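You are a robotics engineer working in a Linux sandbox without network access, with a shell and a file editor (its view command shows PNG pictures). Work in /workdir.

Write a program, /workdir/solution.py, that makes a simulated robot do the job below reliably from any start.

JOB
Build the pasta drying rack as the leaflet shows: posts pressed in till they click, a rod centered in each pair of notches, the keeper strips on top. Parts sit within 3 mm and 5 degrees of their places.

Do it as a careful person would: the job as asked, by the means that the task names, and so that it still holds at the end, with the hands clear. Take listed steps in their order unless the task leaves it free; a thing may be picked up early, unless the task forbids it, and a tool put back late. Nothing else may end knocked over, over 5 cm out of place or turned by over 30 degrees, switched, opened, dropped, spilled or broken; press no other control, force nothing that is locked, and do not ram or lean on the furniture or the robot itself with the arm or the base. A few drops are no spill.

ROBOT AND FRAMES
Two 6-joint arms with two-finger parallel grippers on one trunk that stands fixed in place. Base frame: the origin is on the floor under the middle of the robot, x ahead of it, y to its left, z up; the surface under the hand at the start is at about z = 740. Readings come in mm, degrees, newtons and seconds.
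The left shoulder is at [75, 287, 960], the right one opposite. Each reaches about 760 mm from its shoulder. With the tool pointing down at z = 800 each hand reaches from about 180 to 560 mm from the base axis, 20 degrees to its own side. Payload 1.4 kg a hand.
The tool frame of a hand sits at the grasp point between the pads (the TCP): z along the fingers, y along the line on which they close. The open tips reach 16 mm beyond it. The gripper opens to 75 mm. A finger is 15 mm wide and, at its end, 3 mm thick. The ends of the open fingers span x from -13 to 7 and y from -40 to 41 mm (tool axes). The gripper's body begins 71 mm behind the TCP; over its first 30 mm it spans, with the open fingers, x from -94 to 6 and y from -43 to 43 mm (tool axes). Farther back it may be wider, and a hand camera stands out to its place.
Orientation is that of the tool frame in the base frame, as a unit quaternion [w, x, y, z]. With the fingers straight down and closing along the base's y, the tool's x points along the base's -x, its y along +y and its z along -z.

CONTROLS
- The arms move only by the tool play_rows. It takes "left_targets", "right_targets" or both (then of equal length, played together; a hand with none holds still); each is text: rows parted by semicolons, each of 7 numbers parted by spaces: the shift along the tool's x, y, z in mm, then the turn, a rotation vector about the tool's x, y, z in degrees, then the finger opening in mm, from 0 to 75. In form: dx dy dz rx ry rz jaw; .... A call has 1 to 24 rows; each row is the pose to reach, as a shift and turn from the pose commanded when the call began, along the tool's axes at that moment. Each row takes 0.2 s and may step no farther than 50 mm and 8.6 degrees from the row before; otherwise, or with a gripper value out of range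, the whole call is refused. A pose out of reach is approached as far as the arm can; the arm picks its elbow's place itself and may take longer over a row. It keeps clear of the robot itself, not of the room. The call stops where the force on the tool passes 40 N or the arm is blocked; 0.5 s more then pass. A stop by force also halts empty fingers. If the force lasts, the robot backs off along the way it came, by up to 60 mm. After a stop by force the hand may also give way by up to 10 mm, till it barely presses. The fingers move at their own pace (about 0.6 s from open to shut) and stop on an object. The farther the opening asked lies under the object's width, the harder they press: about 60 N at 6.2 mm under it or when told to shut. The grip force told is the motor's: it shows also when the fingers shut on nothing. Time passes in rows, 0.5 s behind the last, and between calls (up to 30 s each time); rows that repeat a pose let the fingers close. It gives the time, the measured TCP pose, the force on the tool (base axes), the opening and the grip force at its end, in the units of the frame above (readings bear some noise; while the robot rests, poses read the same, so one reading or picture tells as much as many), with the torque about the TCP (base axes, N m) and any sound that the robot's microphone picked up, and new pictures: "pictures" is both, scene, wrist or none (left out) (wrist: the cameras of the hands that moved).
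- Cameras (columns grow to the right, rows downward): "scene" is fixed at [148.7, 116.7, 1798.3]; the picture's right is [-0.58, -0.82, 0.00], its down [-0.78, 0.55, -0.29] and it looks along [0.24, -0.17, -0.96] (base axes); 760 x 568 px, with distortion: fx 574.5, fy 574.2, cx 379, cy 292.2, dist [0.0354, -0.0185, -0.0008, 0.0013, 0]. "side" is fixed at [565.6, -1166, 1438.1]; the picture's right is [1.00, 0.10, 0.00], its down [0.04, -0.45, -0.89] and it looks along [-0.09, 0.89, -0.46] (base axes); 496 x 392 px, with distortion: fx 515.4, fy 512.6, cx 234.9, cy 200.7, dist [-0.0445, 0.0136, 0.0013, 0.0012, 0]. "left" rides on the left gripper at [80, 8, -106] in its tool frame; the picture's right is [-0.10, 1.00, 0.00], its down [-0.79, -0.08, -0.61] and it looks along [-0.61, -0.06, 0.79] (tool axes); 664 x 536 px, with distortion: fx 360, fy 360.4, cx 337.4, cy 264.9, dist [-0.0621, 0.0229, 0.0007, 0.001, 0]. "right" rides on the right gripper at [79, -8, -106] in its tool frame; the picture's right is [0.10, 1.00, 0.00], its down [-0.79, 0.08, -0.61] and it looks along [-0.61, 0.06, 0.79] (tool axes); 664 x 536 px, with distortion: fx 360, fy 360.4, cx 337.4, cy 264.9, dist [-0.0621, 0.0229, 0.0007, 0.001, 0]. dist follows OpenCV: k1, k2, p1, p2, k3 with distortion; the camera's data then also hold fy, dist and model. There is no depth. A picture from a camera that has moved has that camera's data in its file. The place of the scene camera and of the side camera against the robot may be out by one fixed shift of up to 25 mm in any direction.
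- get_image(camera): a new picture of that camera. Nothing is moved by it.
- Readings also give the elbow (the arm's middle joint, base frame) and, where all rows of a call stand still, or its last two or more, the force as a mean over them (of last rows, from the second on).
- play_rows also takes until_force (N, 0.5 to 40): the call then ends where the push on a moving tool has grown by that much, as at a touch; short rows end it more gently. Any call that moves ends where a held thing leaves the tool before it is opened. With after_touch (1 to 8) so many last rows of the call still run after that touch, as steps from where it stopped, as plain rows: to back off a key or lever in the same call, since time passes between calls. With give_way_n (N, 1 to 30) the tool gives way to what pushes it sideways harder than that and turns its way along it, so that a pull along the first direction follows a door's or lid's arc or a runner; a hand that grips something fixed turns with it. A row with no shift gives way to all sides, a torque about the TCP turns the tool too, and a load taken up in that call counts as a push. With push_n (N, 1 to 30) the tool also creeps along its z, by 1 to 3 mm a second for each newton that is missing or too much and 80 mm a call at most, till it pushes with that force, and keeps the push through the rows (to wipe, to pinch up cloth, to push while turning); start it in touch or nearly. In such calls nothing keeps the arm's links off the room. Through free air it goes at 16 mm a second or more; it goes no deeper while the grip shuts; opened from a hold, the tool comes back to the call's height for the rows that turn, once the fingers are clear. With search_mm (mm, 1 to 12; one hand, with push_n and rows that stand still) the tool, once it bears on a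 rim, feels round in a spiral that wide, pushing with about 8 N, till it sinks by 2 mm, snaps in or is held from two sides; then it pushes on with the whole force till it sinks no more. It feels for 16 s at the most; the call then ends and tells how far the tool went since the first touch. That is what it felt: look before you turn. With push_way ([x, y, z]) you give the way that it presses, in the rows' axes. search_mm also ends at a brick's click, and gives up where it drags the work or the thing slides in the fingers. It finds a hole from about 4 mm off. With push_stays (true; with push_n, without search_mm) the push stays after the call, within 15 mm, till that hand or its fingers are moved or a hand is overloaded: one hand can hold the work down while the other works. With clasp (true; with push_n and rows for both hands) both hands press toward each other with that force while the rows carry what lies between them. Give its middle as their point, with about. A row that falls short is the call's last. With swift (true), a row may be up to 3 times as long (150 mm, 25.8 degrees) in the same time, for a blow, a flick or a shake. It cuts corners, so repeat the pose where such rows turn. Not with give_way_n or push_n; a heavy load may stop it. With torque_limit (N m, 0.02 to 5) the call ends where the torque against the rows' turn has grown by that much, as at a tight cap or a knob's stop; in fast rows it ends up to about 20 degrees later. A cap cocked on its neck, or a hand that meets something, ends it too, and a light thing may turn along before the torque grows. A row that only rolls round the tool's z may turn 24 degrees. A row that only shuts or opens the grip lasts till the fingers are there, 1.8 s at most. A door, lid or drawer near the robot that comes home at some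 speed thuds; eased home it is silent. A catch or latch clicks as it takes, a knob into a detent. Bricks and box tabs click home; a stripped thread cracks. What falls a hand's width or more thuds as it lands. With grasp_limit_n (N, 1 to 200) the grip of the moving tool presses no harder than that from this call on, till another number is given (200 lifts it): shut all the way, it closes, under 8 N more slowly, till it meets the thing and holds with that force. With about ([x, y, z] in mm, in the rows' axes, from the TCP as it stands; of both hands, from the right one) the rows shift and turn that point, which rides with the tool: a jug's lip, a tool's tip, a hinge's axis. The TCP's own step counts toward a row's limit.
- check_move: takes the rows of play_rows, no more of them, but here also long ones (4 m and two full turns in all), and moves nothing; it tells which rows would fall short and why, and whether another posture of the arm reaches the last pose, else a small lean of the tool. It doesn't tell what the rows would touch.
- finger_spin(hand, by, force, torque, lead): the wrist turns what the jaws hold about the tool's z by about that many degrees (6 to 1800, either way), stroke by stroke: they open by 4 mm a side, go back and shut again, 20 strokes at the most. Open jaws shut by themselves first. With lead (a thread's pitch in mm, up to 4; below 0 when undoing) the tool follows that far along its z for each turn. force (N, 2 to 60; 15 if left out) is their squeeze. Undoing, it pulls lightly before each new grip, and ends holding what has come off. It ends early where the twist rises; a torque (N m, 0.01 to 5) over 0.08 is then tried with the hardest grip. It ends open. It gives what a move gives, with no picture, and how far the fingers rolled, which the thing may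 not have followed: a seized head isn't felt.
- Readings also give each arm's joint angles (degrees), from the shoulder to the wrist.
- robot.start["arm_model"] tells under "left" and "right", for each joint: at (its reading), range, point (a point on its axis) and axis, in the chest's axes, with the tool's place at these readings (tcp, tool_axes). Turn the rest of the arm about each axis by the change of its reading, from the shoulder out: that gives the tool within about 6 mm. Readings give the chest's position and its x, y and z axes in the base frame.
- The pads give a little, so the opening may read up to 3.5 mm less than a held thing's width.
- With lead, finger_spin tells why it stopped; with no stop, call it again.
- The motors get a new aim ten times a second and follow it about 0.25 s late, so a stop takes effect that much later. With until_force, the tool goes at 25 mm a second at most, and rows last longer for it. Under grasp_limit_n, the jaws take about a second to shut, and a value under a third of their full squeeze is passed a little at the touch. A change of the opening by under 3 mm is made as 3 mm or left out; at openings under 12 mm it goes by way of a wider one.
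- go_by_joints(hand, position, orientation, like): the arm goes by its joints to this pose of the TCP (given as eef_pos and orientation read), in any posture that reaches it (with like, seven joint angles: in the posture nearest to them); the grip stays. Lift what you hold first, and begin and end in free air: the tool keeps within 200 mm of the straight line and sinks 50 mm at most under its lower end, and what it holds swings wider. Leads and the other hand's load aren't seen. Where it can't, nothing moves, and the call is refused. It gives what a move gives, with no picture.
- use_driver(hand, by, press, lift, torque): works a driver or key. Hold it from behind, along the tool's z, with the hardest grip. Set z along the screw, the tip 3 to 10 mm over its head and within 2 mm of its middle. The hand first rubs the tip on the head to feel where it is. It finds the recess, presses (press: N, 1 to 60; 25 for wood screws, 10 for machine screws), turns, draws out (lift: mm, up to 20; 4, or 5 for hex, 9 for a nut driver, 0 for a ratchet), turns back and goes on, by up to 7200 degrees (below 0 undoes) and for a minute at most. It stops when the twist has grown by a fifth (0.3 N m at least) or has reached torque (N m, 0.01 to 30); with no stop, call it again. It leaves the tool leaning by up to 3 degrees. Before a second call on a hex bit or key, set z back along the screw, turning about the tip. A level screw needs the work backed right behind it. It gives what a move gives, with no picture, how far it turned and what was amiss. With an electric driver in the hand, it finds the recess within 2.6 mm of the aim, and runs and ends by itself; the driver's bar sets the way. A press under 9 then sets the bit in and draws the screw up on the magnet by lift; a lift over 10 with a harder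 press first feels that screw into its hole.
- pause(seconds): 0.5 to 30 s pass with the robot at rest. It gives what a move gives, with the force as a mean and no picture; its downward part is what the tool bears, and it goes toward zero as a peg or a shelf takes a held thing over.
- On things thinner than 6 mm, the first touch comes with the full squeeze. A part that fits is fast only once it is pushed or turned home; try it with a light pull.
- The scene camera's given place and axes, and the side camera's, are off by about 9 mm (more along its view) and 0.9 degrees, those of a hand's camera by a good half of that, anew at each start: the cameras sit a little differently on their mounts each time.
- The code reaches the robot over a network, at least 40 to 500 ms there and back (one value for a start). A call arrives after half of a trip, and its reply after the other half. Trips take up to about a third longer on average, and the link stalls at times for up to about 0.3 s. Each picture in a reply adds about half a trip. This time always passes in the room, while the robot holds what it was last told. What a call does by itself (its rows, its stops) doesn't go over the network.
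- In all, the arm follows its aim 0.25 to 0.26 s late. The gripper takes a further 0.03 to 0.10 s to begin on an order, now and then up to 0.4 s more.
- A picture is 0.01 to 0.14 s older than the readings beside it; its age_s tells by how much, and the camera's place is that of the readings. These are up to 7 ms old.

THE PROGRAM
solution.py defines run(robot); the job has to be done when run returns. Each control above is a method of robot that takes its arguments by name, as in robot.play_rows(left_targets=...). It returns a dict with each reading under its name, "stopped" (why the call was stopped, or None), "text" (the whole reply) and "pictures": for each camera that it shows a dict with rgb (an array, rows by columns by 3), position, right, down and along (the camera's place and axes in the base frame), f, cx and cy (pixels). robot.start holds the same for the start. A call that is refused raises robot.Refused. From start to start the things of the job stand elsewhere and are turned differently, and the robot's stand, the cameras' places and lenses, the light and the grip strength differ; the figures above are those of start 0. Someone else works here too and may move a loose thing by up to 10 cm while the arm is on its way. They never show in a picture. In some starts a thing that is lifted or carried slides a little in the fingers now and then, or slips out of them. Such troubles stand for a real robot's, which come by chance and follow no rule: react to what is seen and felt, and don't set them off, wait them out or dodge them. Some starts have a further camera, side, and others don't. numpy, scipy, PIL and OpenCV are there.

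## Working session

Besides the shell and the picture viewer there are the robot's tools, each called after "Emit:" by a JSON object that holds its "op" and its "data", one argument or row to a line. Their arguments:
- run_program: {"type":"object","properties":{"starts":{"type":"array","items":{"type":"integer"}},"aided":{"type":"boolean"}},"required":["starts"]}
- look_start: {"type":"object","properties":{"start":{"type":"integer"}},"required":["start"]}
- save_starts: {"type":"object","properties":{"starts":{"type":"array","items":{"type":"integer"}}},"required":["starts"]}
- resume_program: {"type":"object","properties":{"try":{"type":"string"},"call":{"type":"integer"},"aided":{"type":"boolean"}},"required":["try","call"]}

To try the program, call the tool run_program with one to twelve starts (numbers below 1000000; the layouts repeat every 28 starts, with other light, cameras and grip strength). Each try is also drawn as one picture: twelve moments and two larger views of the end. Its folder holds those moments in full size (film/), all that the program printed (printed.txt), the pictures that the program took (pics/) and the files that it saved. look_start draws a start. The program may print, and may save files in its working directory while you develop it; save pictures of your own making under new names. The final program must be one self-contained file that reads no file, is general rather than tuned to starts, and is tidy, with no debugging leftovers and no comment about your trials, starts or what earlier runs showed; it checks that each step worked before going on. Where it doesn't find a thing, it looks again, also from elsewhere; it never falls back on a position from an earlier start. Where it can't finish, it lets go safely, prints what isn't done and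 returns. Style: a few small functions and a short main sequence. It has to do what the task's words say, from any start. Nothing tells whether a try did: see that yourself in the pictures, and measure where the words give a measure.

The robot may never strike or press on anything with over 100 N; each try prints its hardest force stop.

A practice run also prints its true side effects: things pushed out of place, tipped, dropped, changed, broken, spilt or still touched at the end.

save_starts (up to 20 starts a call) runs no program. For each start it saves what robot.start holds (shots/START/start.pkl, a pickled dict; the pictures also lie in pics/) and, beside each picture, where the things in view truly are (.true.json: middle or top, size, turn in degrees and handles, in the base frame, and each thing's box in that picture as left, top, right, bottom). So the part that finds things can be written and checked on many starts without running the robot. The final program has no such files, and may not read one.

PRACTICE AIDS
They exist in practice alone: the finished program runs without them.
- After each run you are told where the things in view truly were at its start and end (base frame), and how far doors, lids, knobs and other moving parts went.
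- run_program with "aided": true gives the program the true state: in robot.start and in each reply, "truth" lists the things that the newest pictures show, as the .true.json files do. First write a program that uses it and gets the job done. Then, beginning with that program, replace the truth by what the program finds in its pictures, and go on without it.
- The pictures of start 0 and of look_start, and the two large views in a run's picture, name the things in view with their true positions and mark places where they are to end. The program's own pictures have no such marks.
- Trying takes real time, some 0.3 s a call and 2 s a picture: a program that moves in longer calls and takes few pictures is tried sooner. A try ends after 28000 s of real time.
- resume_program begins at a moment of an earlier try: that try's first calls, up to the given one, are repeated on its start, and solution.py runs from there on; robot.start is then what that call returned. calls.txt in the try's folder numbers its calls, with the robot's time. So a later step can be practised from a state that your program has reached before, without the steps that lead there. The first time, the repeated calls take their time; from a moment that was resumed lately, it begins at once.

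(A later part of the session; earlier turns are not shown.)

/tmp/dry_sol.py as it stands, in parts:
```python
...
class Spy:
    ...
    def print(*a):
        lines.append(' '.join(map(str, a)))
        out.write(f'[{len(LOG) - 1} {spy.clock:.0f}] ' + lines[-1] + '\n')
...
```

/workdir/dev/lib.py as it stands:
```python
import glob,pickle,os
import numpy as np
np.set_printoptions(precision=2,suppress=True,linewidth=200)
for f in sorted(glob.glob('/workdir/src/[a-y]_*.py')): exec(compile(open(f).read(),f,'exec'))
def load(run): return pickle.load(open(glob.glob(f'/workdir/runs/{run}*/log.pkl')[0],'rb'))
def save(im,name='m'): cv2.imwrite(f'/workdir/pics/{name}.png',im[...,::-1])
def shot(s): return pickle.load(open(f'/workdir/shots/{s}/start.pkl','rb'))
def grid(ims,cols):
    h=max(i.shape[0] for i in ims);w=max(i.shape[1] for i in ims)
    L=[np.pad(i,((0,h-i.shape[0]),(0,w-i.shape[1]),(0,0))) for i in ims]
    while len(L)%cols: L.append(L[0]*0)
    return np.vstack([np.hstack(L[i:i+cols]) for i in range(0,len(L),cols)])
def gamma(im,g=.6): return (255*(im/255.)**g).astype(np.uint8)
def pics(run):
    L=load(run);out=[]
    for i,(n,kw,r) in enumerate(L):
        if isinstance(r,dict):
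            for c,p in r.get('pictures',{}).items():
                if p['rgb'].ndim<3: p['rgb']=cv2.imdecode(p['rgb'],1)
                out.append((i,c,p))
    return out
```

Emit:
{"op": "run_program", "data": {
  "starts": [41,45,46,44,38,39,42,47,49,50,52,53],
  "aided": true
}}

```text
start 41: the program ran to its end; ended at 9 s after 8 calls; force stops 0; side effects: none; picture: runs/015_start41/film.png
truly, at the start (base frame, mm): pasta rack base middle [376.0, 157.0, 753.0], turned -93.0 degrees; notched rail middle [246.0, 160.0, 751.0], turned -90.0 degrees; keeper strip middle [406.0, -77.0, 746.0], turned -4.0 degrees; notched rail middle [173.0, 183.0, 751.0], turned 89.0 degrees; keeper strip middle [415.0, -134.0, 746.0], turned 2.0 degrees; drying rod middle [225.0, 531.0, 758.0], turned -101.0 degrees; drying rod middle [260.0, 524.0, 758.0], turned -101.0 degrees; drying rod middle [294.0, 518.0, 758.0], turned -101.0 degrees; drying rod middle [328.0, 511.0, 758.0], turned -101.0 degrees; drying rod middle [360.0, 504.0, 758.0], turned -101.0 degrees; drying rod middle [397.0, 497.0, 758.0], turned -101.0 degrees; drying rod middle [431.0, 490.0, 758.0], turned -101.0 degrees; drying rod middle [463.0, 484.0, 758.0], turned -101.0 degrees; drying rod middle [500.0, 477.0, 758.0], turned -101.0 degrees; rack post middle [325.0, -257.0, 872.0], turned -83.0 degrees; rack post middle [394.0, -249.0, 872.0], turned -83.0 degrees
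truly, at the end (base frame, mm): pasta rack base middle [376.0, 157.0, 753.0], turned -93.0 degrees; notched rail middle [246.0, 160.0, 751.0], turned -90.0 degrees; keeper strip middle [406.0, -77.0, 746.0], turned -4.0 degrees; notched rail middle [173.0, 183.0, 751.0], turned 89.0 degrees; keeper strip middle [415.0, -134.0, 746.0], turned 2.0 degrees; drying rod middle [225.0, 531.0, 758.0], turned -101.0 degrees; drying rod middle [260.0, 524.0, 758.0], turned -101.0 degrees; drying rod middle [294.0, 518.0, 758.0], turned -101.0 degrees; drying rod middle [328.0, 511.0, 758.0], turned -101.0 degrees; drying rod middle [360.0, 504.0, 758.0], turned -101.0 degrees; drying rod middle [397.0, 497.0, 758.0], turned -101.0 degrees; drying rod middle [431.0, 490.0, 758.0], turned -101.0 degrees; drying rod middle [463.0, 484.0, 758.0], turned -101.0 degrees; drying rod middle [500.0, 477.0, 758.0], turned -101.0 degrees; rack post middle [325.0, -257.0, 872.0], turned -83.0 degrees; rack post middle [394.0, -249.0, 872.0], turned -83.0 degrees
Not done: 4 posts to place, 2 rails to place, 9 rods to place, 2 strips to place, posts to press in | troubles 6 real 9 cpu 8

start 45: the program ran to its end; ended at 2 s after 2 calls; force stops 0; side effects: none; picture: runs/015_start45/film.png
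truly, at the start (base frame, mm): pasta rack base middle [367.0, 15.0, 753.0], turned -92.0 degrees; notched rail middle [242.0, -16.0, 751.0], turned -88.0 degrees; keeper strip middle [439.0, -237.0, 746.0], turned 1.0 degrees; notched rail middle [177.0, 22.0, 751.0], turned -86.0 degrees; keeper strip middle [388.0, -289.0, 746.0], turned -1.0 degrees; drying rod middle [206.0, 377.0, 758.0], turned -97.0 degrees; drying rod middle [241.0, 372.0, 758.0], turned -97.0 degrees; drying rod middle [275.0, 367.0, 758.0], turned -97.0 degrees; drying rod middle [310.0, 363.0, 758.0], turned -97.0 degrees; drying rod middle [342.0, 359.0, 758.0], turned -97.0 degrees; drying rod middle [379.0, 354.0, 758.0], turned -97.0 degrees; drying rod middle [414.0, 349.0, 758.0], turned -97.0 degrees; drying rod middle [446.0, 345.0, 758.0], turned -97.0 degrees; drying rod middle [483.0, 340.0, 758.0], turned -97.0 degrees; rack post middle [283.0, -374.0, 872.0], turned -86.0 degrees; rack post middle [353.0, -369.0, 872.0], turned -86.0 degrees
truly, at the end (base frame, mm): pasta rack base middle [367.0, 15.0, 753.0], turned -92.0 degrees; notched rail middle [242.0, -16.0, 751.0], turned -88.0 degrees; keeper strip middle [439.0, -237.0, 746.0], turned 1.0 degrees; notched rail middle [177.0, 22.0, 751.0], turned -86.0 degrees; keeper strip middle [388.0, -289.0, 746.0], turned -1.0 degrees; drying rod middle [206.0, 377.0, 758.0], turned -97.0 degrees; drying rod middle [241.0, 372.0, 758.0], turned -97.0 degrees; drying rod middle [275.0, 367.0, 758.0], turned -97.0 degrees; drying rod middle [310.0, 363.0, 758.0], turned -97.0 degrees; drying rod middle [342.0, 359.0, 758.0], turned -97.0 degrees; drying rod middle [379.0, 354.0, 758.0], turned -97.0 degrees; drying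 rod middle [414.0, 349.0, 758.0], turned -97.0 degrees; drying rod middle [446.0, 345.0, 758.0], turned -97.0 degrees; drying rod middle [483.0, 340.0, 758.0], turned -97.0 degrees; rack post middle [283.0, -374.0, 872.0], turned -86.0 degrees; rack post middle [353.0, -369.0, 872.0], turned -86.0 degrees
                                 ~~~~~~^^^^^^
  File "solution.py", line 46, in offset
    D = inv(A) @ B
        ~~~^^^
    _assert_stacked_square(a)
    ~~~~~~~~~~~~~~~~~~~~~~^^^
    raise LinAlgError('%d-dimensional array given. Array must be '
            'at least two-dimensional' % a.ndim)
numpy.linalg.LinAlgError: 0-dimensional array given. Array must be at least two-dimensional
 | troubles 0 real 2 cpu 1

start 46: the program ran to its end; ended at 1542 s after 1098 calls; force stops 0; side effects: none; picture: runs/015_start46/film.png
truly, at the start (base frame, mm): pasta rack base middle [616.0, -8.0, 753.0], turned -91.0 degrees; notched rail middle [407.0, -3.0, 751.0], turned -92.0 degrees; keeper strip middle [480.0, -56.0, 746.0], turned 85.0 degrees; notched rail middle [331.0, -25.0, 751.0], turned -94.0 degrees; keeper strip middle [497.0, -282.0, 746.0], turned -6.0 degrees; drying rod middle [351.0, 385.0, 758.0], turned -107.0 degrees; drying rod middle [385.0, 374.0, 758.0], turned -107.0 degrees; drying rod middle [418.0, 364.0, 758.0], turned -107.0 degrees; drying rod middle [452.0, 354.0, 758.0], turned -107.0 degrees; drying rod middle [483.0, 344.0, 758.0], turned -107.0 degrees; drying rod middle [519.0, 333.0, 758.0], turned -107.0 degrees; drying rod middle [552.0, 323.0, 758.0], turned -107.0 degrees; drying rod middle [583.0, 313.0, 758.0], turned -107.0 degrees; drying rod middle [619.0, 302.0, 758.0], turned -107.0 degrees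; rack post middle [349.0, -387.0, 872.0], turned -102.0 degrees; rack post middle [417.0, -401.0, 872.0], turned -102.0 degrees
truly, at the end (base frame, mm): pasta rack base middle [387.0, -10.0, 753.0], turned -91.0 degrees; notched rail middle [324.0, -9.0, 968.0], turned -91.0 degrees; keeper strip middle [325.0, -8.0, 985.0], turned 89.0 degrees; notched rail middle [449.0, -11.0, 968.0], turned -91.0 degrees; keeper strip middle [449.0, -11.0, 985.0], turned 89.0 degrees; drying rod middle [387.0, -10.0, 972.0], turned 179.0 degrees; drying rod middle [385.0, -106.0, 972.0], turned 179.0 degrees; drying rod middle [386.0, -139.0, 973.0], turned 179.0 degrees; drying rod middle [386.0, -74.0, 972.0], turned 179.0 degrees; drying rod middle [386.0, -42.0, 972.0], turned 179.0 degrees; drying rod middle [387.0, 22.0, 973.0], turned 179.0 degrees; drying rod middle [388.0, 54.0, 972.0], turned 179.0 degrees; drying rod middle [388.0, 86.0, 972.0], turned 179.0 degrees; drying rod middle [388.0, 118.0, 973.0], turned 179.0 degrees; rack post middle [447.0, -170.0, 875.0], turned -62.0 degrees; rack post middle [323.0, -169.0, 875.0], turned -59.0 degrees
The rack is built. | troubles 3 real 2655 cpu 180

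start 44: the program ran to its end; ended at 1264 s after 731 calls; force stops 0; side effects: none; picture: runs/015_start44/film.png
truly, at the start (base frame, mm): pasta rack base middle [418.0, 155.0, 753.0], turned -101.0 degrees; notched rail middle [265.0, 143.0, 751.0], turned -92.0 degrees; keeper strip middle [371.0, -76.0, 746.0], turned -3.0 degrees; notched rail middle [206.0, 218.0, 751.0], turned -89.0 degrees; keeper strip middle [389.0, -144.0, 746.0], turned -2.0 degrees; drying rod middle [298.0, 467.0, 758.0], turned -64.0 degrees; drying rod middle [330.0, 482.0, 758.0], turned -64.0 degrees; drying rod middle [361.0, 497.0, 758.0], turned -64.0 degrees; drying rod middle [393.0, 512.0, 758.0], turned -64.0 degrees; drying rod middle [422.0, 526.0, 758.0], turned -64.0 degrees; drying rod middle [456.0, 543.0, 758.0], turned -64.0 degrees; drying rod middle [488.0, 558.0, 758.0], turned -64.0 degrees; drying rod middle [517.0, 572.0, 758.0], turned -64.0 degrees; drying rod middle [551.0, 588.0, 758.0], turned -64.0 degrees; rack post middle [269.0, -251.0, 872.0], turned -80.0 degrees; rack post middle [339.0, -239.0, 872.0], turned -81.0 degrees
truly, at the end (base frame, mm): pasta rack base middle [356.0, 156.0, 753.0], turned -92.0 degrees; notched rail middle [294.0, 158.0, 968.0], turned -92.0 degrees; keeper strip middle [294.0, 158.0, 985.0], turned -92.0 degrees; notched rail middle [418.0, 153.0, 968.0], turned 88.0 degrees; keeper strip middle [418.0, 154.0, 985.0], turned -92.0 degrees; drying rod middle [352.0, 60.0, 972.0], turned 178.0 degrees; drying rod middle [352.0, 28.0, 972.0], turned 178.0 degrees; drying rod middle [352.0, 91.0, 972.0], turned 178.0 degrees; drying rod middle [356.0, 123.0, 972.0], turned 178.0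 degrees; drying rod middle [356.0, 155.0, 972.0], turned 178.0 degrees; drying rod middle [357.0, 187.0, 972.0], turned 178.0 degrees; drying rod middle [357.0, 220.0, 972.0], turned 178.0 degrees; drying rod middle [360.0, 252.0, 973.0], turned 178.0 degrees; drying rod middle [359.0, 283.0, 972.0], turned 178.0 degrees; rack post middle [300.0, 318.0, 875.0], turned 41.0 degrees; rack post middle [423.0, 313.0, 875.0], turned 8.0 degrees
The rack is built. | troubles 0 real 2122 cpu 150

start 38: the program ran to its end; ended at 6 s after 8 calls; force stops 0; side effects: none; picture: runs/015_start38/film.png
truly, at the start (base frame, mm): pasta rack base middle [454.0, 179.0, 753.0], turned -85.0 degrees; notched rail middle [315.0, 186.0, 751.0], turned -93.0 degrees; keeper strip middle [415.0, -71.0, 746.0], turned -7.0 degrees; notched rail middle [263.0, 214.0, 751.0], turned -91.0 degrees; keeper strip middle [415.0, -140.0, 746.0], turned -3.0 degrees; drying rod middle [234.0, 527.0, 758.0], turned -89.0 degrees; drying rod middle [269.0, 527.0, 758.0], turned -89.0 degrees; drying rod middle [304.0, 528.0, 758.0], turned -89.0 degrees; drying rod middle [339.0, 529.0, 758.0], turned -89.0 degrees; drying rod middle [371.0, 529.0, 758.0], turned -89.0 degrees; drying rod middle [409.0, 530.0, 758.0], turned -89.0 degrees; drying rod middle [444.0, 531.0, 758.0], turned -89.0 degrees; drying rod middle [476.0, 531.0, 758.0], turned -89.0 degrees; drying rod middle [514.0, 532.0, 758.0], turned -89.0 degrees; rack post middle [325.0, -265.0, 872.0], turned -86.0 degrees; rack post middle [395.0, -260.0, 872.0], turned -86.0 degrees
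truly, at the end (base frame, mm): pasta rack base middle [454.0, 179.0, 753.0], turned -85.0 degrees; notched rail middle [315.0, 186.0, 751.0], turned -93.0 degrees; keeper strip middle [415.0, -71.0, 746.0], turned -7.0 degrees; notched rail middle [263.0, 214.0, 751.0], turned -91.0 degrees; keeper strip middle [415.0, -140.0, 746.0], turned -3.0 degrees; drying rod middle [234.0, 527.0, 758.0], turned -89.0 degrees; drying rod middle [269.0, 527.0, 758.0], turned -89.0 degrees; drying rod middle [304.0, 528.0, 758.0], turned -89.0 degrees; drying rod middle [339.0, 529.0, 758.0], turned -89.0 degrees; drying rod middle [371.0, 529.0, 758.0], turned -89.0 degrees; drying rod middle [409.0, 530.0, 758.0], turned -89.0 degrees; drying rod middle [444.0, 531.0, 758.0], turned -89.0 degrees; drying rod middle [476.0, 531.0, 758.0], turned -89.0 degrees; drying rod middle [514.0, 532.0, 758.0], turned -89.0 degrees; rack post middle [325.0, -265.0, 872.0], turned -86.0 degrees; rack post middle [395.0, -260.0, 872.0], turned -86.0 degrees
Not done: 4 posts to place, 2 rails to place, 9 rods to place, 2 strips to place, posts to press in | troubles 6 real 4 cpu 3

start 39: the program ran to its end; ended at 1349 s after 817 calls; force stops 0; side effects: none; picture: runs/015_start39/film.png
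truly, at the start (base frame, mm): pasta rack base middle [505.0, 104.0, 753.0], turned -91.0 degrees; notched rail middle [371.0, 99.0, 751.0], turned -93.0 degrees; keeper strip middle [470.0, -114.0, 746.0], turned 0.0 degrees; notched rail middle [291.0, 205.0, 751.0], turned -85.0 degrees; keeper strip middle [483.0, -200.0, 746.0], turned 175.0 degrees; drying rod middle [411.0, 477.0, 758.0], turned -90.0 degrees; drying rod middle [446.0, 477.0, 758.0], turned -90.0 degrees; drying rod middle [481.0, 477.0, 758.0], turned -90.0 degrees; drying rod middle [516.0, 477.0, 758.0], turned -90.0 degrees; drying rod middle [549.0, 477.0, 758.0], turned -90.0 degrees; drying rod middle [586.0, 477.0, 758.0], turned -90.0 degrees; drying rod middle [621.0, 477.0, 758.0], turned -90.0 degrees; drying rod middle [654.0, 476.0, 758.0], turned -90.0 degrees; drying rod middle [691.0, 476.0, 758.0], turned -90.0 degrees; rack post middle [344.0, -302.0, 872.0], turned -86.0 degrees; rack post middle [414.0, -297.0, 872.0], turned -86.0 degrees
truly, at the end (base frame, mm): pasta rack base middle [346.0, 125.0, 753.0], turned -91.0 degrees; notched rail middle [408.0, 123.0, 968.0], turned -91.0 degrees; keeper strip middle [284.0, 126.0, 985.0], turned 89.0 degrees; notched rail middle [284.0, 126.0, 968.0], turned -91.0 degrees; keeper strip middle [408.0, 123.0, 985.0], turned -91.0 degrees; drying rod middle [345.0, -4.0, 972.0], turned 179.0 degrees; drying rod middle [345.0, 28.0, 972.0], turned 179.0 degrees; drying rod middle [345.0, 60.0, 973.0], turned 179.0 degrees; drying rod middle [345.0, 92.0, 972.0], turned 179.0 degrees; drying rod middle [347.0, 124.0, 972.0], turned 179.0 degrees; drying rod middle [348.0, 156.0, 972.0], turned 179.0 degrees; drying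 rod middle [348.0, 188.0, 972.0], turned 179.0 degrees; drying rod middle [349.0, 220.0, 972.0], turned 179.0 degrees; drying rod middle [348.0, 252.0, 972.0], turned 179.0 degrees; rack post middle [288.0, 286.0, 875.0], turned 7.0 degrees; rack post middle [404.0, -37.0, 875.0], turned -51.0 degrees
The rack is built. | troubles 0 real 2212 cpu 144

start 42: the program ran to its end; ended at 1658 s after 940 calls; force stops 0; side effects: pr holder tipped; pr rail1 is still touched; picture: runs/015_start42/film.png
truly, at the start (base frame, mm): pasta rack base middle [463.0, 167.0, 753.0], turned -83.0 degrees; notched rail middle [299.0, 149.0, 751.0], turned -92.0 degrees; keeper strip middle [436.0, -79.0, 746.0], turned 7.0 degrees; notched rail middle [240.0, 186.0, 751.0], turned -87.0 degrees; keeper strip middle [219.0, -193.0, 746.0], turned -87.0 degrees; drying rod middle [288.0, 494.0, 758.0], turned -88.0 degrees; drying rod middle [323.0, 496.0, 758.0], turned -88.0 degrees; drying rod middle [358.0, 497.0, 758.0], turned -88.0 degrees; drying rod middle [393.0, 498.0, 758.0], turned -88.0 degrees; drying rod middle [425.0, 500.0, 758.0], turned -88.0 degrees; drying rod middle [463.0, 501.0, 758.0], turned -88.0 degrees; drying rod middle [498.0, 503.0, 758.0], turned -88.0 degrees; drying rod middle [530.0, 504.0, 758.0], turned -88.0 degrees; drying rod middle [568.0, 506.0, 758.0], turned -88.0 degrees; rack post middle [361.0, -225.0, 872.0], turned -77.0 degrees; rack post middle [429.0, -209.0, 872.0], turned -77.0 degrees
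truly, at the end (base frame, mm): pasta rack base middle [463.0, 167.0, 753.0], turned -83.0 degrees; notched rail middle [299.0, 149.0, 751.0], turned -92.0 degrees; keeper strip middle [436.0, -79.0, 746.0], turned 7.0 degrees; notched rail middle [255.0, 452.0, 830.0], turned 39.0 degrees; keeper strip middle [219.0, -193.0, 746.0], turned -87.0 degrees; drying rod middle [288.0, 494.0, 758.0], turned -88.0 degrees; drying rod middle [323.0, 496.0, 758.0], turned -88.0 degrees; drying rod middle [358.0, 497.0, 758.0], turned -88.0 degrees; drying rod middle [393.0, 499.0, 758.0], turned -88.0 degrees; drying rod middle [425.0, 500.0, 758.0], turned -88.0 degrees; drying rod middle [463.0, 501.0, 758.0], turned -88.0 degrees; drying rod middle [498.0, 503.0, 758.0], turned -88.0 degrees; drying rod middle [530.0, 504.0, 758.0], turned -88.0 degrees; drying rod middle [568.0, 506.0, 758.0], turned -88.0 degrees; rack post middle [333.0, -56.0, 761.0], turned 18.0 degrees; rack post middle [381.0, -38.0, 760.0], turned -168.0 degrees
Not done: 4 posts to place, 2 rails to place, 9 rods to place, 2 strips to place, posts to press in | troubles 8 real 3394 cpu 425

start 47: the program ran to its end; ended at 1265 s after 770 calls; force stops 0; side effects: none; picture: runs/015_start47/film.png
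truly, at the start (base frame, mm): pasta rack base middle [526.0, -47.0, 753.0], turned -95.0 degrees; notched rail middle [323.0, -66.0, 751.0], turned -94.0 degrees; keeper strip middle [462.0, -285.0, 746.0], turned -1.0 degrees; notched rail middle [266.0, 56.0, 751.0], turned -89.0 degrees; keeper strip middle [497.0, -330.0, 746.0], turned 2.0 degrees; drying rod middle [325.0, 360.0, 758.0], turned -97.0 degrees; drying rod middle [360.0, 356.0, 758.0], turned -97.0 degrees; drying rod middle [395.0, 352.0, 758.0], turned -97.0 degrees; drying rod middle [430.0, 348.0, 758.0], turned -97.0 degrees; drying rod middle [462.0, 344.0, 758.0], turned -97.0 degrees; drying rod middle [499.0, 340.0, 758.0], turned -97.0 degrees; drying rod middle [534.0, 336.0, 758.0], turned -97.0 degrees; drying rod middle [566.0, 332.0, 758.0], turned -97.0 degrees; drying rod middle [603.0, 327.0, 758.0], turned -97.0 degrees; rack post middle [373.0, -466.0, 872.0], turned -85.0 degrees; rack post middle [443.0, -459.0, 872.0], turned -85.0 degrees
truly, at the end (base frame, mm): pasta rack base middle [359.0, -35.0, 753.0], turned -89.0 degrees; notched rail middle [297.0, -36.0, 968.0], turned -89.0 degrees; keeper strip middle [462.0, -285.0, 746.0], turned -1.0 degrees; notched rail middle [421.0, -35.0, 968.0], turned -89.0 degrees; keeper strip middle [497.0, -330.0, 746.0], turned 2.0 degrees; drying rod middle [359.0, -35.0, 972.0], turned -179.0 degrees; drying rod middle [361.0, -132.0, 972.0], turned -179.0 degrees; drying rod middle [360.0, -163.0, 972.0], turned -179.0 degrees; drying rod middle [361.0, -100.0, 972.0], turned -179.0 degrees; drying rod middle [358.0, -67.0, 972.0], turned -179.0 degrees; drying rod middle [358.0, -4.0, 973.0], turned -179.0 degrees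; drying rod middle [359.0, 28.0, 972.0], turned -179.0 degrees; drying rod middle [357.0, 61.0, 972.0], turned -179.0 degrees; drying rod middle [357.0, 93.0, 972.0], turned -179.0 degrees; rack post middle [419.0, 126.0, 875.0], turned 0.0 degrees; rack post middle [299.0, -196.0, 875.0], turned -42.0 degrees
Not done: 1 rods to place, 2 strips to place | troubles 1 real 2075 cpu 144

start 49: the program ran to its end; ended at 1250 s after 749 calls; force stops 0; side effects: none; picture: runs/015_start49/film.png
truly, at the start (base frame, mm): pasta rack base middle [525.0, -24.0, 753.0], turned -90.0 degrees; notched rail middle [361.0, -67.0, 751.0], turned -97.0 degrees; keeper strip middle [477.0, -280.0, 746.0], turned 1.0 degrees; notched rail middle [292.0, -56.0, 751.0], turned -92.0 degrees; keeper strip middle [519.0, -330.0, 746.0], turned 2.0 degrees; drying rod middle [344.0, 276.0, 758.0], turned -65.0 degrees; drying rod middle [376.0, 291.0, 758.0], turned -65.0 degrees; drying rod middle [408.0, 305.0, 758.0], turned -65.0 degrees; drying rod middle [439.0, 320.0, 758.0], turned -65.0 degrees; drying rod middle [469.0, 333.0, 758.0], turned -65.0 degrees; drying rod middle [503.0, 349.0, 758.0], turned -65.0 degrees; drying rod middle [535.0, 363.0, 758.0], turned -65.0 degrees; drying rod middle [565.0, 377.0, 758.0], turned -65.0 degrees; drying rod middle [599.0, 392.0, 758.0], turned -65.0 degrees; rack post middle [311.0, -416.0, 872.0], turned -119.0 degrees; rack post middle [372.0, -451.0, 872.0], turned -119.0 degrees
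truly, at the end (base frame, mm): pasta rack base middle [356.0, -23.0, 753.0], turned -90.0 degrees; notched rail middle [294.0, -23.0, 968.0], turned -90.0 degrees; keeper strip middle [294.0, -23.0, 985.0], turned 90.0 degrees; notched rail middle [417.0, -23.0, 968.0], turned -90.0 degrees; keeper strip middle [418.0, -23.0, 985.0], turned 90.0 degrees; drying rod middle [356.0, -23.0, 972.0], turned 0.0 degrees; drying rod middle [356.0, -120.0, 972.0], turned 0.0 degrees; drying rod middle [355.0, -152.0, 972.0], turned 0.0 degrees; drying rod middle [356.0, -87.0, 972.0], turned 0.0 degrees; drying rod middle [356.0, -55.0, 972.0], turned 0.0 degrees; drying rod middle [358.0, 9.0, 972.0], turned 0.0 degrees; drying rod middle [357.0, 41.0, 972.0], turned 0.0 degrees; drying rod middle [356.0, 73.0, 972.0], turned 0.0 degrees; drying rod middle [357.0, 105.0, 972.0], turned 0.0 degrees; rack post middle [417.0, -183.0, 875.0], turned -70.0 degrees; rack post middle [293.0, -183.0, 875.0], turned -71.0 degrees
The rack is built. | troubles 1 real 2032 cpu 148

start 50: the program ran to its end; ended at 2 s after 2 calls; force stops 0; side effects: none; picture: runs/015_start50/film.png
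truly, at the start (base frame, mm): pasta rack base middle [479.0, 139.0, 753.0], turned -90.0 degrees; notched rail middle [356.0, 108.0, 751.0], turned -89.0 degrees; keeper strip middle [483.0, -124.0, 746.0], turned -3.0 degrees; notched rail middle [291.0, 100.0, 751.0], turned -97.0 degrees; keeper strip middle [449.0, -184.0, 746.0], turned 4.0 degrees; drying rod middle [283.0, 482.0, 758.0], turned -88.0 degrees; drying rod middle [318.0, 483.0, 758.0], turned -88.0 degrees; drying rod middle [353.0, 484.0, 758.0], turned -88.0 degrees; drying rod middle [388.0, 485.0, 758.0], turned -88.0 degrees; drying rod middle [420.0, 486.0, 758.0], turned -88.0 degrees; drying rod middle [458.0, 487.0, 758.0], turned -88.0 degrees; drying rod middle [492.0, 488.0, 758.0], turned -88.0 degrees; drying rod middle [525.0, 489.0, 758.0], turned -88.0 degrees; drying rod middle [562.0, 490.0, 758.0], turned -88.0 degrees; rack post middle [448.0, -260.0, 872.0], turned -96.0 degrees; rack post middle [517.0, -268.0, 872.0], turned -96.0 degrees
truly, at the end (base frame, mm): pasta rack base middle [479.0, 139.0, 753.0], turned -90.0 degrees; notched rail middle [356.0, 108.0, 751.0], turned -89.0 degrees; keeper strip middle [483.0, -124.0, 746.0], turned -3.0 degrees; notched rail middle [291.0, 100.0, 751.0], turned -97.0 degrees; keeper strip middle [449.0, -184.0, 746.0], turned 4.0 degrees; drying rod middle [283.0, 482.0, 758.0], turned -88.0 degrees; drying rod middle [318.0, 483.0, 758.0], turned -88.0 degrees; drying rod middle [353.0, 484.0, 758.0], turned -88.0 degrees; drying rod middle [388.0, 485.0, 758.0], turned -88.0 degrees; drying rod middle [420.0, 486.0, 758.0], turned -88.0 degrees; drying rod middle [458.0, 487.0, 758.0], turned -88.0 degrees; drying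 rod middle [492.0, 488.0, 758.0], turned -88.0 degrees; drying rod middle [525.0, 489.0, 758.0], turned -88.0 degrees; drying rod middle [562.0, 490.0, 758.0], turned -88.0 degrees; rack post middle [448.0, -260.0, 872.0], turned -96.0 degrees; rack post middle [517.0, -268.0, 872.0], turned -96.0 degrees
                                 ~~~~~~^^^^^^
  File "solution.py", line 46, in offset
    D = inv(A) @ B
        ~~~^^^
    _assert_stacked_square(a)
    ~~~~~~~~~~~~~~~~~~~~~~^^^
    raise LinAlgError('%d-dimensional array given. Array must be '
            'at least two-dimensional' % a.ndim)
numpy.linalg.LinAlgError: 0-dimensional array given. Array must be at least two-dimensional
 | troubles 0 real 1 cpu 1

start 52: the program ran to its end; ended at 1583 s after 1103 calls; force stops 0; side effects: none; picture: runs/015_start52/film.png
truly, at the start (base frame, mm): pasta rack base middle [463.0, 156.0, 753.0], turned -81.0 degrees; notched rail middle [293.0, 164.0, 751.0], turned -88.0 degrees; keeper strip middle [439.0, -71.0, 746.0], turned 0.0 degrees; notched rail middle [236.0, 180.0, 751.0], turned -88.0 degrees; keeper strip middle [401.0, -114.0, 746.0], turned -1.0 degrees; drying rod middle [305.0, 484.0, 758.0], turned -90.0 degrees; drying rod middle [340.0, 484.0, 758.0], turned -90.0 degrees; drying rod middle [375.0, 484.0, 758.0], turned -90.0 degrees; drying rod middle [410.0, 484.0, 758.0], turned -90.0 degrees; drying rod middle [443.0, 484.0, 758.0], turned -90.0 degrees; drying rod middle [480.0, 484.0, 758.0], turned -90.0 degrees; drying rod middle [515.0, 483.0, 758.0], turned -90.0 degrees; drying rod middle [548.0, 483.0, 758.0], turned -90.0 degrees; drying rod middle [585.0, 483.0, 758.0], turned -90.0 degrees; rack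 post middle [386.0, -223.0, 872.0], turned -108.0 degrees; rack post middle [453.0, -244.0, 872.0], turned -108.0 degrees
truly, at the end (base frame, mm): pasta rack base middle [343.0, 166.0, 753.0], turned -91.0 degrees; notched rail middle [404.0, 165.0, 968.0], turned -91.0 degrees; keeper strip middle [404.0, 166.0, 985.0], turned 89.0 degrees; notched rail middle [280.0, 167.0, 968.0], turned -91.0 degrees; keeper strip middle [280.0, 167.0, 985.0], turned 89.0 degrees; drying rod middle [343.0, 199.0, 973.0], turned 179.0 degrees; drying rod middle [340.0, 38.0, 972.0], turned 179.0 degrees; drying rod middle [343.0, 166.0, 972.0], turned 179.0 degrees; drying rod middle [344.0, 294.0, 973.0], turned 179.0 degrees; drying rod middle [342.0, 71.0, 972.0], turned 179.0 degrees; drying rod middle [342.0, 103.0, 972.0], turned 179.0 degrees; drying rod middle [342.0, 134.0, 972.0], turned 179.0 degrees; drying rod middle [343.0, 231.0, 972.0], turned 179.0 degrees; drying rod middle [343.0, 263.0, 972.0], turned 179.0 degrees; rack post middle [283.0, 327.0, 875.0], turned -87.0 degrees; rack post middle [278.0, 7.0, 875.0], turned -90.0 degrees
The rack is built. | troubles 2 real 2654 cpu 176

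start 53: the program ran to its end; ended at 892 s after 476 calls; force stops 0; side effects: none; picture: runs/015_start53/film.png
truly, at the start (base frame, mm): pasta rack base middle [462.0, 159.0, 753.0], turned -83.0 degrees; notched rail middle [281.0, 216.0, 751.0], turned -91.0 degrees; keeper strip middle [440.0, -81.0, 746.0], turned 0.0 degrees; notched rail middle [227.0, 267.0, 751.0], turned -90.0 degrees; keeper strip middle [422.0, -332.0, 746.0], turned 171.0 degrees; drying rod middle [321.0, 538.0, 758.0], turned -93.0 degrees; drying rod middle [356.0, 536.0, 758.0], turned -93.0 degrees; drying rod middle [391.0, 534.0, 758.0], turned -93.0 degrees; drying rod middle [425.0, 532.0, 758.0], turned -93.0 degrees; drying rod middle [458.0, 530.0, 758.0], turned -93.0 degrees; drying rod middle [495.0, 528.0, 758.0], turned -93.0 degrees; drying rod middle [530.0, 526.0, 758.0], turned -93.0 degrees; drying rod middle [563.0, 524.0, 758.0], turned -93.0 degrees; drying rod middle [600.0, 522.0, 758.0], turned -93.0 degrees; rack post middle [433.0, -223.0, 872.0], turned -83.0 degrees; rack post middle [502.0, -214.0, 872.0], turned -83.0 degrees
truly, at the end (base frame, mm): pasta rack base middle [334.0, 155.0, 753.0], turned -89.0 degrees; notched rail middle [456.0, 461.0, 775.0], turned -4.0 degrees; keeper strip middle [440.0, -81.0, 746.0], turned 0.0 degrees; notched rail middle [215.0, -83.0, 751.0], turned -86.0 degrees; keeper strip middle [422.0, -332.0, 746.0], turned 171.0 degrees; drying rod middle [321.0, 538.0, 758.0], turned -93.0 degrees; drying rod middle [356.0, 536.0, 758.0], turned -93.0 degrees; drying rod middle [391.0, 534.0, 758.0], turned -93.0 degrees; drying rod middle [425.0, 532.0, 758.0], turned -93.0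 degrees; drying rod middle [458.0, 530.0, 758.0], turned -93.0 degrees; drying rod middle [495.0, 528.0, 758.0], turned -93.0 degrees; drying rod middle [530.0, 526.0, 758.0], turned -93.0 degrees; drying rod middle [563.0, 524.0, 758.0], turned -93.0 degrees; drying rod middle [600.0, 522.0, 758.0], turned -93.0 degrees; rack post middle [268.0, 313.0, 875.0], turned -73.0 degrees; rack post middle [275.0, -7.0, 875.0], turned -35.0 degrees
Not done: 1 posts to place, 2 rails to place, 9 rods to place, 2 strips to place, posts to press in | troubles 7 real 1473 cpu 221
```

```bash
cd /workdir/dev; for n in 41 38 45 50; do echo "== $n"; head -12 ../runs/015_start$n/dev.txt | cut -c1-200; cat ../runs/015_start$n/calls.txt; done; export OMP_NUM_THREADS=1 OPENBLAS_NUM_THREADS=1; python - <<'E'
from lib import *
for n in (41,38,45,50):
    L=load('015_start%d'%n);print(n)
    for k,(a,kw,r) in enumerate(L[:4]):
        print(k,a,{x:(y.count(';')+1 if isinstance(y,str) and ';' in y else y) for x,y in kw.items()},r if isinstance(r,str) else (r['left_joint angles'],r['right_joint angles'],r['left_eef_pos'],r['right_eef_pos'],r.get('stopped'),[l for l in r['text'].split('\n') if 'reach' in l]))
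E
```

```text
== 41
[2 1] 75.1 is not a number from 0 to 75
[3 1] withdraw: 75.1 is not a number from 0 to 75
[4 1] withdraw: 75.1 is not a number from 0 to 75
[5 1] withdraw: 75.1 is not a number from 0 to 75
[6 1] withdraw: 75.1 is not a number from 0 to 75
[7 1] withdraw: 75.1 is not a number from 0 to 75
[8 1] withdraw: 75.1 is not a number from 0 to 75
[8 1] Not done: 4 posts to place, 2 rails to place, 9 rods to place, 2 strips to place, posts to press in
1 0.9 s go_by_joints
== 38
[2 1] 75.1 is not a number from 0 to 75
[3 1] withdraw: 75.1 is not a number from 0 to 75
[4 1] withdraw: 75.1 is not a number from 0 to 75
[5 1] withdraw: 75.1 is not a number from 0 to 75
[6 1] withdraw: 75.1 is not a number from 0 to 75
[7 1] withdraw: 75.1 is not a number from 0 to 75
[8 1] withdraw: 75.1 is not a number from 0 to 75
[8 1] Not done: 4 posts to place, 2 rails to place, 9 rods to place, 2 strips to place, posts to press in
1 1.0 s go_by_joints
== 45
[2 1] 75.1 is not a number from 0 to 75
[2 1]                                  ~~~~~~^^^^^^
  File "solution.py", line 46, in offset
    D = inv(A) @ B
        ~~~^^^
    _assert_stacked_square(a)
    ~~~~~~~~~~~~~~~~~~~~~~^^^
    raise LinAlgError('%d-dimensional array given. Array must be '
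            'at least two-dimensional' % a.ndim)
numpy.linalg.LinAlgError: 0-dimensional array given. Array must be at least two-dimensional
1 1.1 s go_by_joints
== 50
[2 1] 75.1 is not a number from 0 to 75
[2 1]                                  ~~~~~~^^^^^^
  File "solution.py", line 46, in offset
    D = inv(A) @ B
        ~~~^^^
    _assert_stacked_square(a)
    ~~~~~~~~~~~~~~~~~~~~~~^^^
    raise LinAlgError('%d-dimensional array given. Array must be '
            'at least two-dimensional' % a.ndim)
numpy.linalg.LinAlgError: 0-dimensional array given. Array must be at least two-dimensional
1 1.1 s go_by_joints
41
0 start {} ([-52.3, 2.3, 0.0, 97.5, 80.3, 91.3, -52.0], [-16.4, 26.0, 0.0, 94.3, 58.9, 90.6, -17.1], [185.9, 525.0, 1001.9], [380.5, -410.0, 885.2], None, [])
1 go_by_joints {'hand': 'left', 'position': [185.8547924680232, 525.0107143392878, 1001.8937867207349], 'orientation': [-0.008884158236356968, -0.0020514603541644002, 0.9999373514171952, 0.006492802446663206]} ([-52.2, 2.3, 0.0, 97.5, 80.3, 91.3, -52.0], [-16.4, 26.0, 0.0, 94.3, 58.9, 90.6, -17.1], [185.9, 525.0, 1001.9], [380.7, -409.8, 885.2], None, [])
2 play_rows {'left_targets': 3} 75.1 is not a number from 0 to 75
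3 play_rows {'left_targets': 24} 75.1 is not a number from 0 to 75
38
0 start {} ([-3.7, 7.8, 0.0, 90.8, 80.7, 89.4, -4.5], [-16.4, 26.0, 0.0, 94.5, 59.1, 89.9, -17.2], [325.5, 319.0, 1003.5], [379.6, -407.7, 884.3], None, [])
1 go_by_joints {'hand': 'left', 'position': [325.4979664013274, 318.9894642858976, 1003.4923006733341], 'orientation': [0.006680348921484715, 0.006896833275491967, 0.9999429471150513, -0.004680720449140884]} ([-3.7, 7.8, 0.0, 90.8, 80.7, 89.4, -4.5], [-16.4, 26.0, 0.0, 94.5, 59.1, 89.9, -17.2], [325.6, 318.7, 1003.5], [379.8, -407.5, 884.3], None, [])
2 play_rows {'left_targets': 3} 75.1 is not a number from 0 to 75
3 play_rows {'left_targets': 24} 75.1 is not a number from 0 to 75
45
0 start {} ([25.8, 6.9, 0.0, 91.9, 80.6, 89.2, 25.7], [29.4, 13.0, 0.0, 84.7, 81.8, 89.4, 29.2], [290.1, 164.9, 1003.6], [304.6, -135.6, 1003.7], None, [])
1 go_by_joints {'hand': 'left', 'position': [290.09847496766145, 164.90919248721931, 1003.5915442999001], 'orientation': [0.0019156834897630006, 0.000987964610853489, 0.9999593326545737, -0.008757118231151094]} ([25.7, 6.9, 0.0, 91.9, 80.5, 89.2, 25.7], [29.4, 13.0, 0.0, 84.7, 81.8, 89.4, 29.2], [290.3, 164.9, 1003.6], [304.7, -135.8, 1003.7], None, [])
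2 play_rows {'left_targets': 3} 75.1 is not a number from 0 to 75
50
0 start {} ([-46.9, 3.7, 0.0, 95.5, 80.2, 91.3, -46.6], [47.5, 24.6, 0.0, 69.0, 85.9, 89.2, 47.1], [212.1, 514.8, 1003.5], [271.1, -18.2, 1004.6], None, [])
1 go_by_joints {'hand': 'left', 'position': [212.09596641923855, 514.7972008309582, 1003.5153191982765], 'orientation': [-0.004812624209641803, -0.0026466794069672163, 0.9999200807295714, 0.011387093136569862]} ([-46.9, 3.7, 0.0, 95.5, 80.1, 91.3, -46.6], [47.5, 24.6, 0.0, 69.0, 85.9, 89.2, 47.1], [212.2, 514.8, 1003.5], [271.1, -18.1, 1004.6], None, [])
2 play_rows {'left_targets': 3} 75.1 is not a number from 0 to 75
```

```bash
cd /workdir/dev; for n in 46 49 52 47 53 42; do echo "== $n"; grep -v "^\[[0-9 ]*\]  " ../runs/015_start$n/dev.txt | grep -v "fill rod\|^\[[0-9 ]*\] p[ru][el]" | cut -c1-160; done
```

```text
== 46
[30 78] fill post [160.  62.] right 4.1 [175.   0.   0.] [-0.42  0.   -0.91] t 77.5
[143 209] fill: a post does not go in
[143 209] fill post [160.  62.] right 0.2 [176.41  -0.19  -0.31] [-0.39  0.   -0.92] t 208.8
[237 309] fill: a post does not go in
[237 309] fill post [160.  62.] right 0.1 [176.36  -0.33   0.06] [-0.33 -0.   -0.94] t 309.2
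[341 420] fill: a post does not go in
[341 420] fill post [160.  62.] right 0.1 [175.9   -0.36   0.33] [-0.29 -0.   -0.96] t 419.5
[391 472] fill post [-160.   62.] right 1.3 [175.   0.   0.] [-0.82  0.   -0.57] t 471.6
[472 616] berth [609.44 -16.82] [380.   -16.82] 88.8767716639073 88.8767716639073 17.361492623213884 50.98043433621154 [ 275. -595.  971.  605.]
[472 616] aside rail left 0.4 [459.31 269.93 774.98] 1.9
[493 649] aside rail left 0.4 [479.65 336.31 774.97] 1.8
[513 679] aside strip right 0.6 [ 509.36 -533.66  746.  ] 2.5
[578 781] fill post [160. -62.] right 2.3 [175.   0.   0.] [-0.64  0.   -0.77] t 781.2
[607 821] fill post [-160.  -62.] right 1.1 [175.   0.   0.] [-0.87  0.   -0.5 ] t 820.9
[684 955] fill rail [  0. -62.] left 5.1 [56.77  0.    8.77] [-0.71  0.   -0.71] t 955.0
[713 994] fill rail [ 0. 62.] left 1.9 [-9.35  0.    9.5 ] [-0.57  0.   -0.82] t 994.0
[1024 1432] fill strip [  0. -62.] right 5.1 [11.91  0.   14.2 ] [-0.64  0.   -0.77] t 1432.2
[1059 1481] fill strip [ 0. 62.] right 2.3 [-11.91   0.    14.2 ] [ 0.64  0.   -0.77] t 1481.3
[1098 1542] The rack is built.
== 49
[31 94] fill post [160.  62.] right 2.4 [175.   0.   0.] [-0.64  0.   -0.77] t 94.1
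[62 143] fill post [-160.   62.] right 1.0 [175.   0.   0.] [-0.87  0.   -0.5 ] t 143.0
[144 303] berth [519.39 -27.54] [350.   -27.54] 90.63328105131995 90.63328105131995 2.945354082679494 31.720627890353605 [ 230. -640.  929.  557.]
[144 303] aside rail left 0.5 [434.27 394.22 774.99] 1.7
[165 343] aside rail left 0.4 [464.21 330.8  774.97] 1.7
[224 441] fill post [160. -62.] right 1.9 [175.   0.   0.] [-0.71  0.   -0.71] t 440.7
[254 487] fill post [-160.  -62.] right 1.2 [175.   0.   0.] [-0.87  0.   -0.5 ] t 487.0
[333 629] fill rail [  0. -62.] left 3.8 [-8.28  0.    9.2 ] [-0.64  0.   -0.77] t 629.4
[362 670] fill rail [ 0. 62.] left 1.7 [-9.35  0.    9.5 ] [-0.57  0.   -0.82] t 670.0
[645 1086] fill: missed a rod
[679 1133] fill strip [  0. -62.] right 3.2 [-11.91   0.    14.2 ] [ 0.64  0.   -0.77] t 1132.7
[708 1176] fill strip [ 0. 62.] right 1.7 [-10.15   0.    14.5 ] [ 0.57  0.   -0.82] t 1176.1
[749 1250] The rack is built.
== 52
[32 92] fill post [160.  62.] left 2.8 [175.   0.   0.] [-0.64  0.   -0.77] t 92.0
[84 152] fill post [-160.   62.] right 1.1 [175.   0.   0.] [-0.87  0.   -0.5 ] t 152.1
[160 294] berth [469.01 165.4 ] [350.  175.4] 99.42125738992779 89.42125877487625 3.1273090690894882 24.09038713720765 [ 191. -430.  887.  764.]
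[160 294] aside rail left 0.4 [449.92 423.51 775.03] 4.1
[181 333] aside rail right 0.7 [ 459.52 -325.24  751.  ] 2.3
[239 428] fill post [160. -62.] right 5.8 [175.   0.   0.] [-0.26  0.   -0.97] t 427.8
[348 558] fill: a post does not go in
[348 558] fill post [160. -62.] right 0.8 [174.14   0.18   0.37] [-0.23  0.   -0.97] t 558.0
[454 669] fill: a post does not go in
[454 669] fill post [160. -62.] right 0.8 [174.22   0.16   0.22] [-0.23  0.   -0.97] t 668.9
[559 778] fill post [-160.  -62.] right 1.1 [175.   0.   0.] [-0.87  0.   -0.5 ] t 777.5
[635 920] fill rail [  0. -62.] left 5.8 [-40.28   0.     9.2 ] [-0.64  0.   -0.77] t 919.9
[665 962] fill rail [ 0. 62.] right 3.3 [-54.65   0.     9.5 ] [ 0.57  0.   -0.82] t 961.9
[1038 1478] fill strip [  0. -62.] right 6.6 [-63.77   0.    13.77] [ 0.71  0.   -0.71] t 1478.3
[1067 1517] fill strip [ 0. 62.] right 2.3 [-11.91   0.    14.2 ] [ 0.64  0.   -0.77] t 1517.1
[1103 1583] The rack is built.
== 47
[32 88] fill post [160.  62.] right 2.1 [175.   0.   0.] [-0.71  0.   -0.71] t 87.7
[62 132] fill post [-160.   62.] right 1.0 [175.   0.   0.] [-0.87  0.   -0.5 ] t 132.3
[137 279] berth [518.32 -41.39] [350.   -31.39] 85.3705476980797 90.37054674539584 2.8279535207260063 32.55403629765639 [ 230. -631.  926.  563.]
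[137 279] aside rail left 0.4 [447.1  280.89 775.09] 1.7
[158 316] aside rail left 0.3 [455.06 349.08 775.1 ] 1.7
[217 409] fill post [160. -62.] right 1.7 [175.   0.   0.] [-0.77  0.   -0.64] t 409.4
[246 453] fill post [-160.  -62.] right 1.5 [175.   0.   0.] [-0.77  0.   -0.64] t 452.6
[325 604] fill rail [  0. -62.] left 4.4 [-8.28  0.    9.2 ] [-0.64  0.   -0.77] t 604.3
[353 644] fill rail [ 0. 62.] left 1.7 [-9.35  0.    9.5 ] [-0.57  0.   -0.82] t 644.3
[452 795] fill: a rod does not sit right
[770 1265] Not done: 1 rods to place, 2 strips to place
== 53
[30 84] fill post [160.  62.] left 3.7 [175.   0.   0.] [-0.5   0.   -0.87] t 83.9
[59 122] fill post [-160.   62.] right 1.2 [175.   0.   0.] [-0.82  0.   -0.57] t 121.8
[192 289] fill: a post does not go in
[192 289] fill post [-160.   62.] right 0.0 [163.08   0.7    9.16] [-0.6  -0.01 -0.8 ] t 288.6
[287 434] berth [473.76 168.15] [350.   168.15] 97.247288009233 92.24728890323948 2.8701452147502016 23.81649488297723 [ 185. -451.  881.  749.]
[287 434] aside rail left 0.6 [463.75 469.18 775.01] 3.2
[308 471] aside rail left 1.5 [228.86 -79.36 751.  ] 3.7
[365 558] fill post [160. -62.] right 5.1 [175.   0.   0.] [-0.26  0.   -0.97] t 558.3
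[452 676] fill post [-160.  -62.] right 2.5 [175.   0.   0.] [-0.64  0.   -0.77] t 675.5
[456 700] fill: no free way for the right arm
[456 700] fill post [-160.  -62.] right 3.6 [175.   0.   0.] [-0.64  0.   -0.77] t 699.9
[460 741] fill: no free way for the right arm
[460 741] fill post [-160.  -62.] right 5.1 [175.   0.   0.] [-0.64  0.   -0.77] t 741.2
[464 781] fill: no free way for the right arm
[464 781] fill post [-160.  -62.] right 6.2 [175.   0.   0.] [-0.57  0.   -0.82] t 780.6
[468 819] fill: no free way for the right arm
[468 819] fill post [-160.  -62.] right 6.9 [155.   0.   0.] [-0.64  0.   -0.77] t 819.3
[472 854] fill: no free way for the right arm
[472 854] fill post [-160.  -62.] right 7.9 [175.   0.   0.] [-0.57  0.   -0.82] t 853.6
[476 892] fill: no free way for the right arm
[476 892] Not done: 1 posts to place, 2 rails to place, 9 rods to place, 2 strips to place, posts to press in
== 42
[82 194] fill post [160.  62.] left 1.6 [179.51   0.     9.68] [-0.42  0.   -0.91] t 194.1
[212 378] fill: a post does not go in
[241 458] fill post [160.  62.] left 1.2 [159.43   0.93  13.21] [-0.37  0.01 -0.93] t 458.5
[345 587] fill: a post does not go in
[374 666] fill post [160.  62.] left 3.8 [158.91  -0.14  13.39] [-0.19  0.02 -0.98] t 665.8
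[470 792] fill: a post does not go in
[499 878] fill post [160.  62.] left 4.2 [161.13   0.29  11.39] [-0.17  0.   -0.99] t 877.8
[597 1007] fill: a post does not go in
[626 1082] fill post [160.  62.] left 3.8 [158.3   -0.76  11.98] [-0.19  0.01 -0.98] t 1082.0
[736 1225] fill: a post does not go in
[765 1304] aside post left 1.8 [532.34  39.63 767.33] 1.9
[847 1408] fill: a post does not go in
[877 1498] withdraw: a move ended early: out of reach
[910 1583] withdraw: a move ended early: out of reach
[940 1658] Not done: 4 posts to place, 2 rails to place, 9 rods to place, 2 strips to place, posts to press in
```

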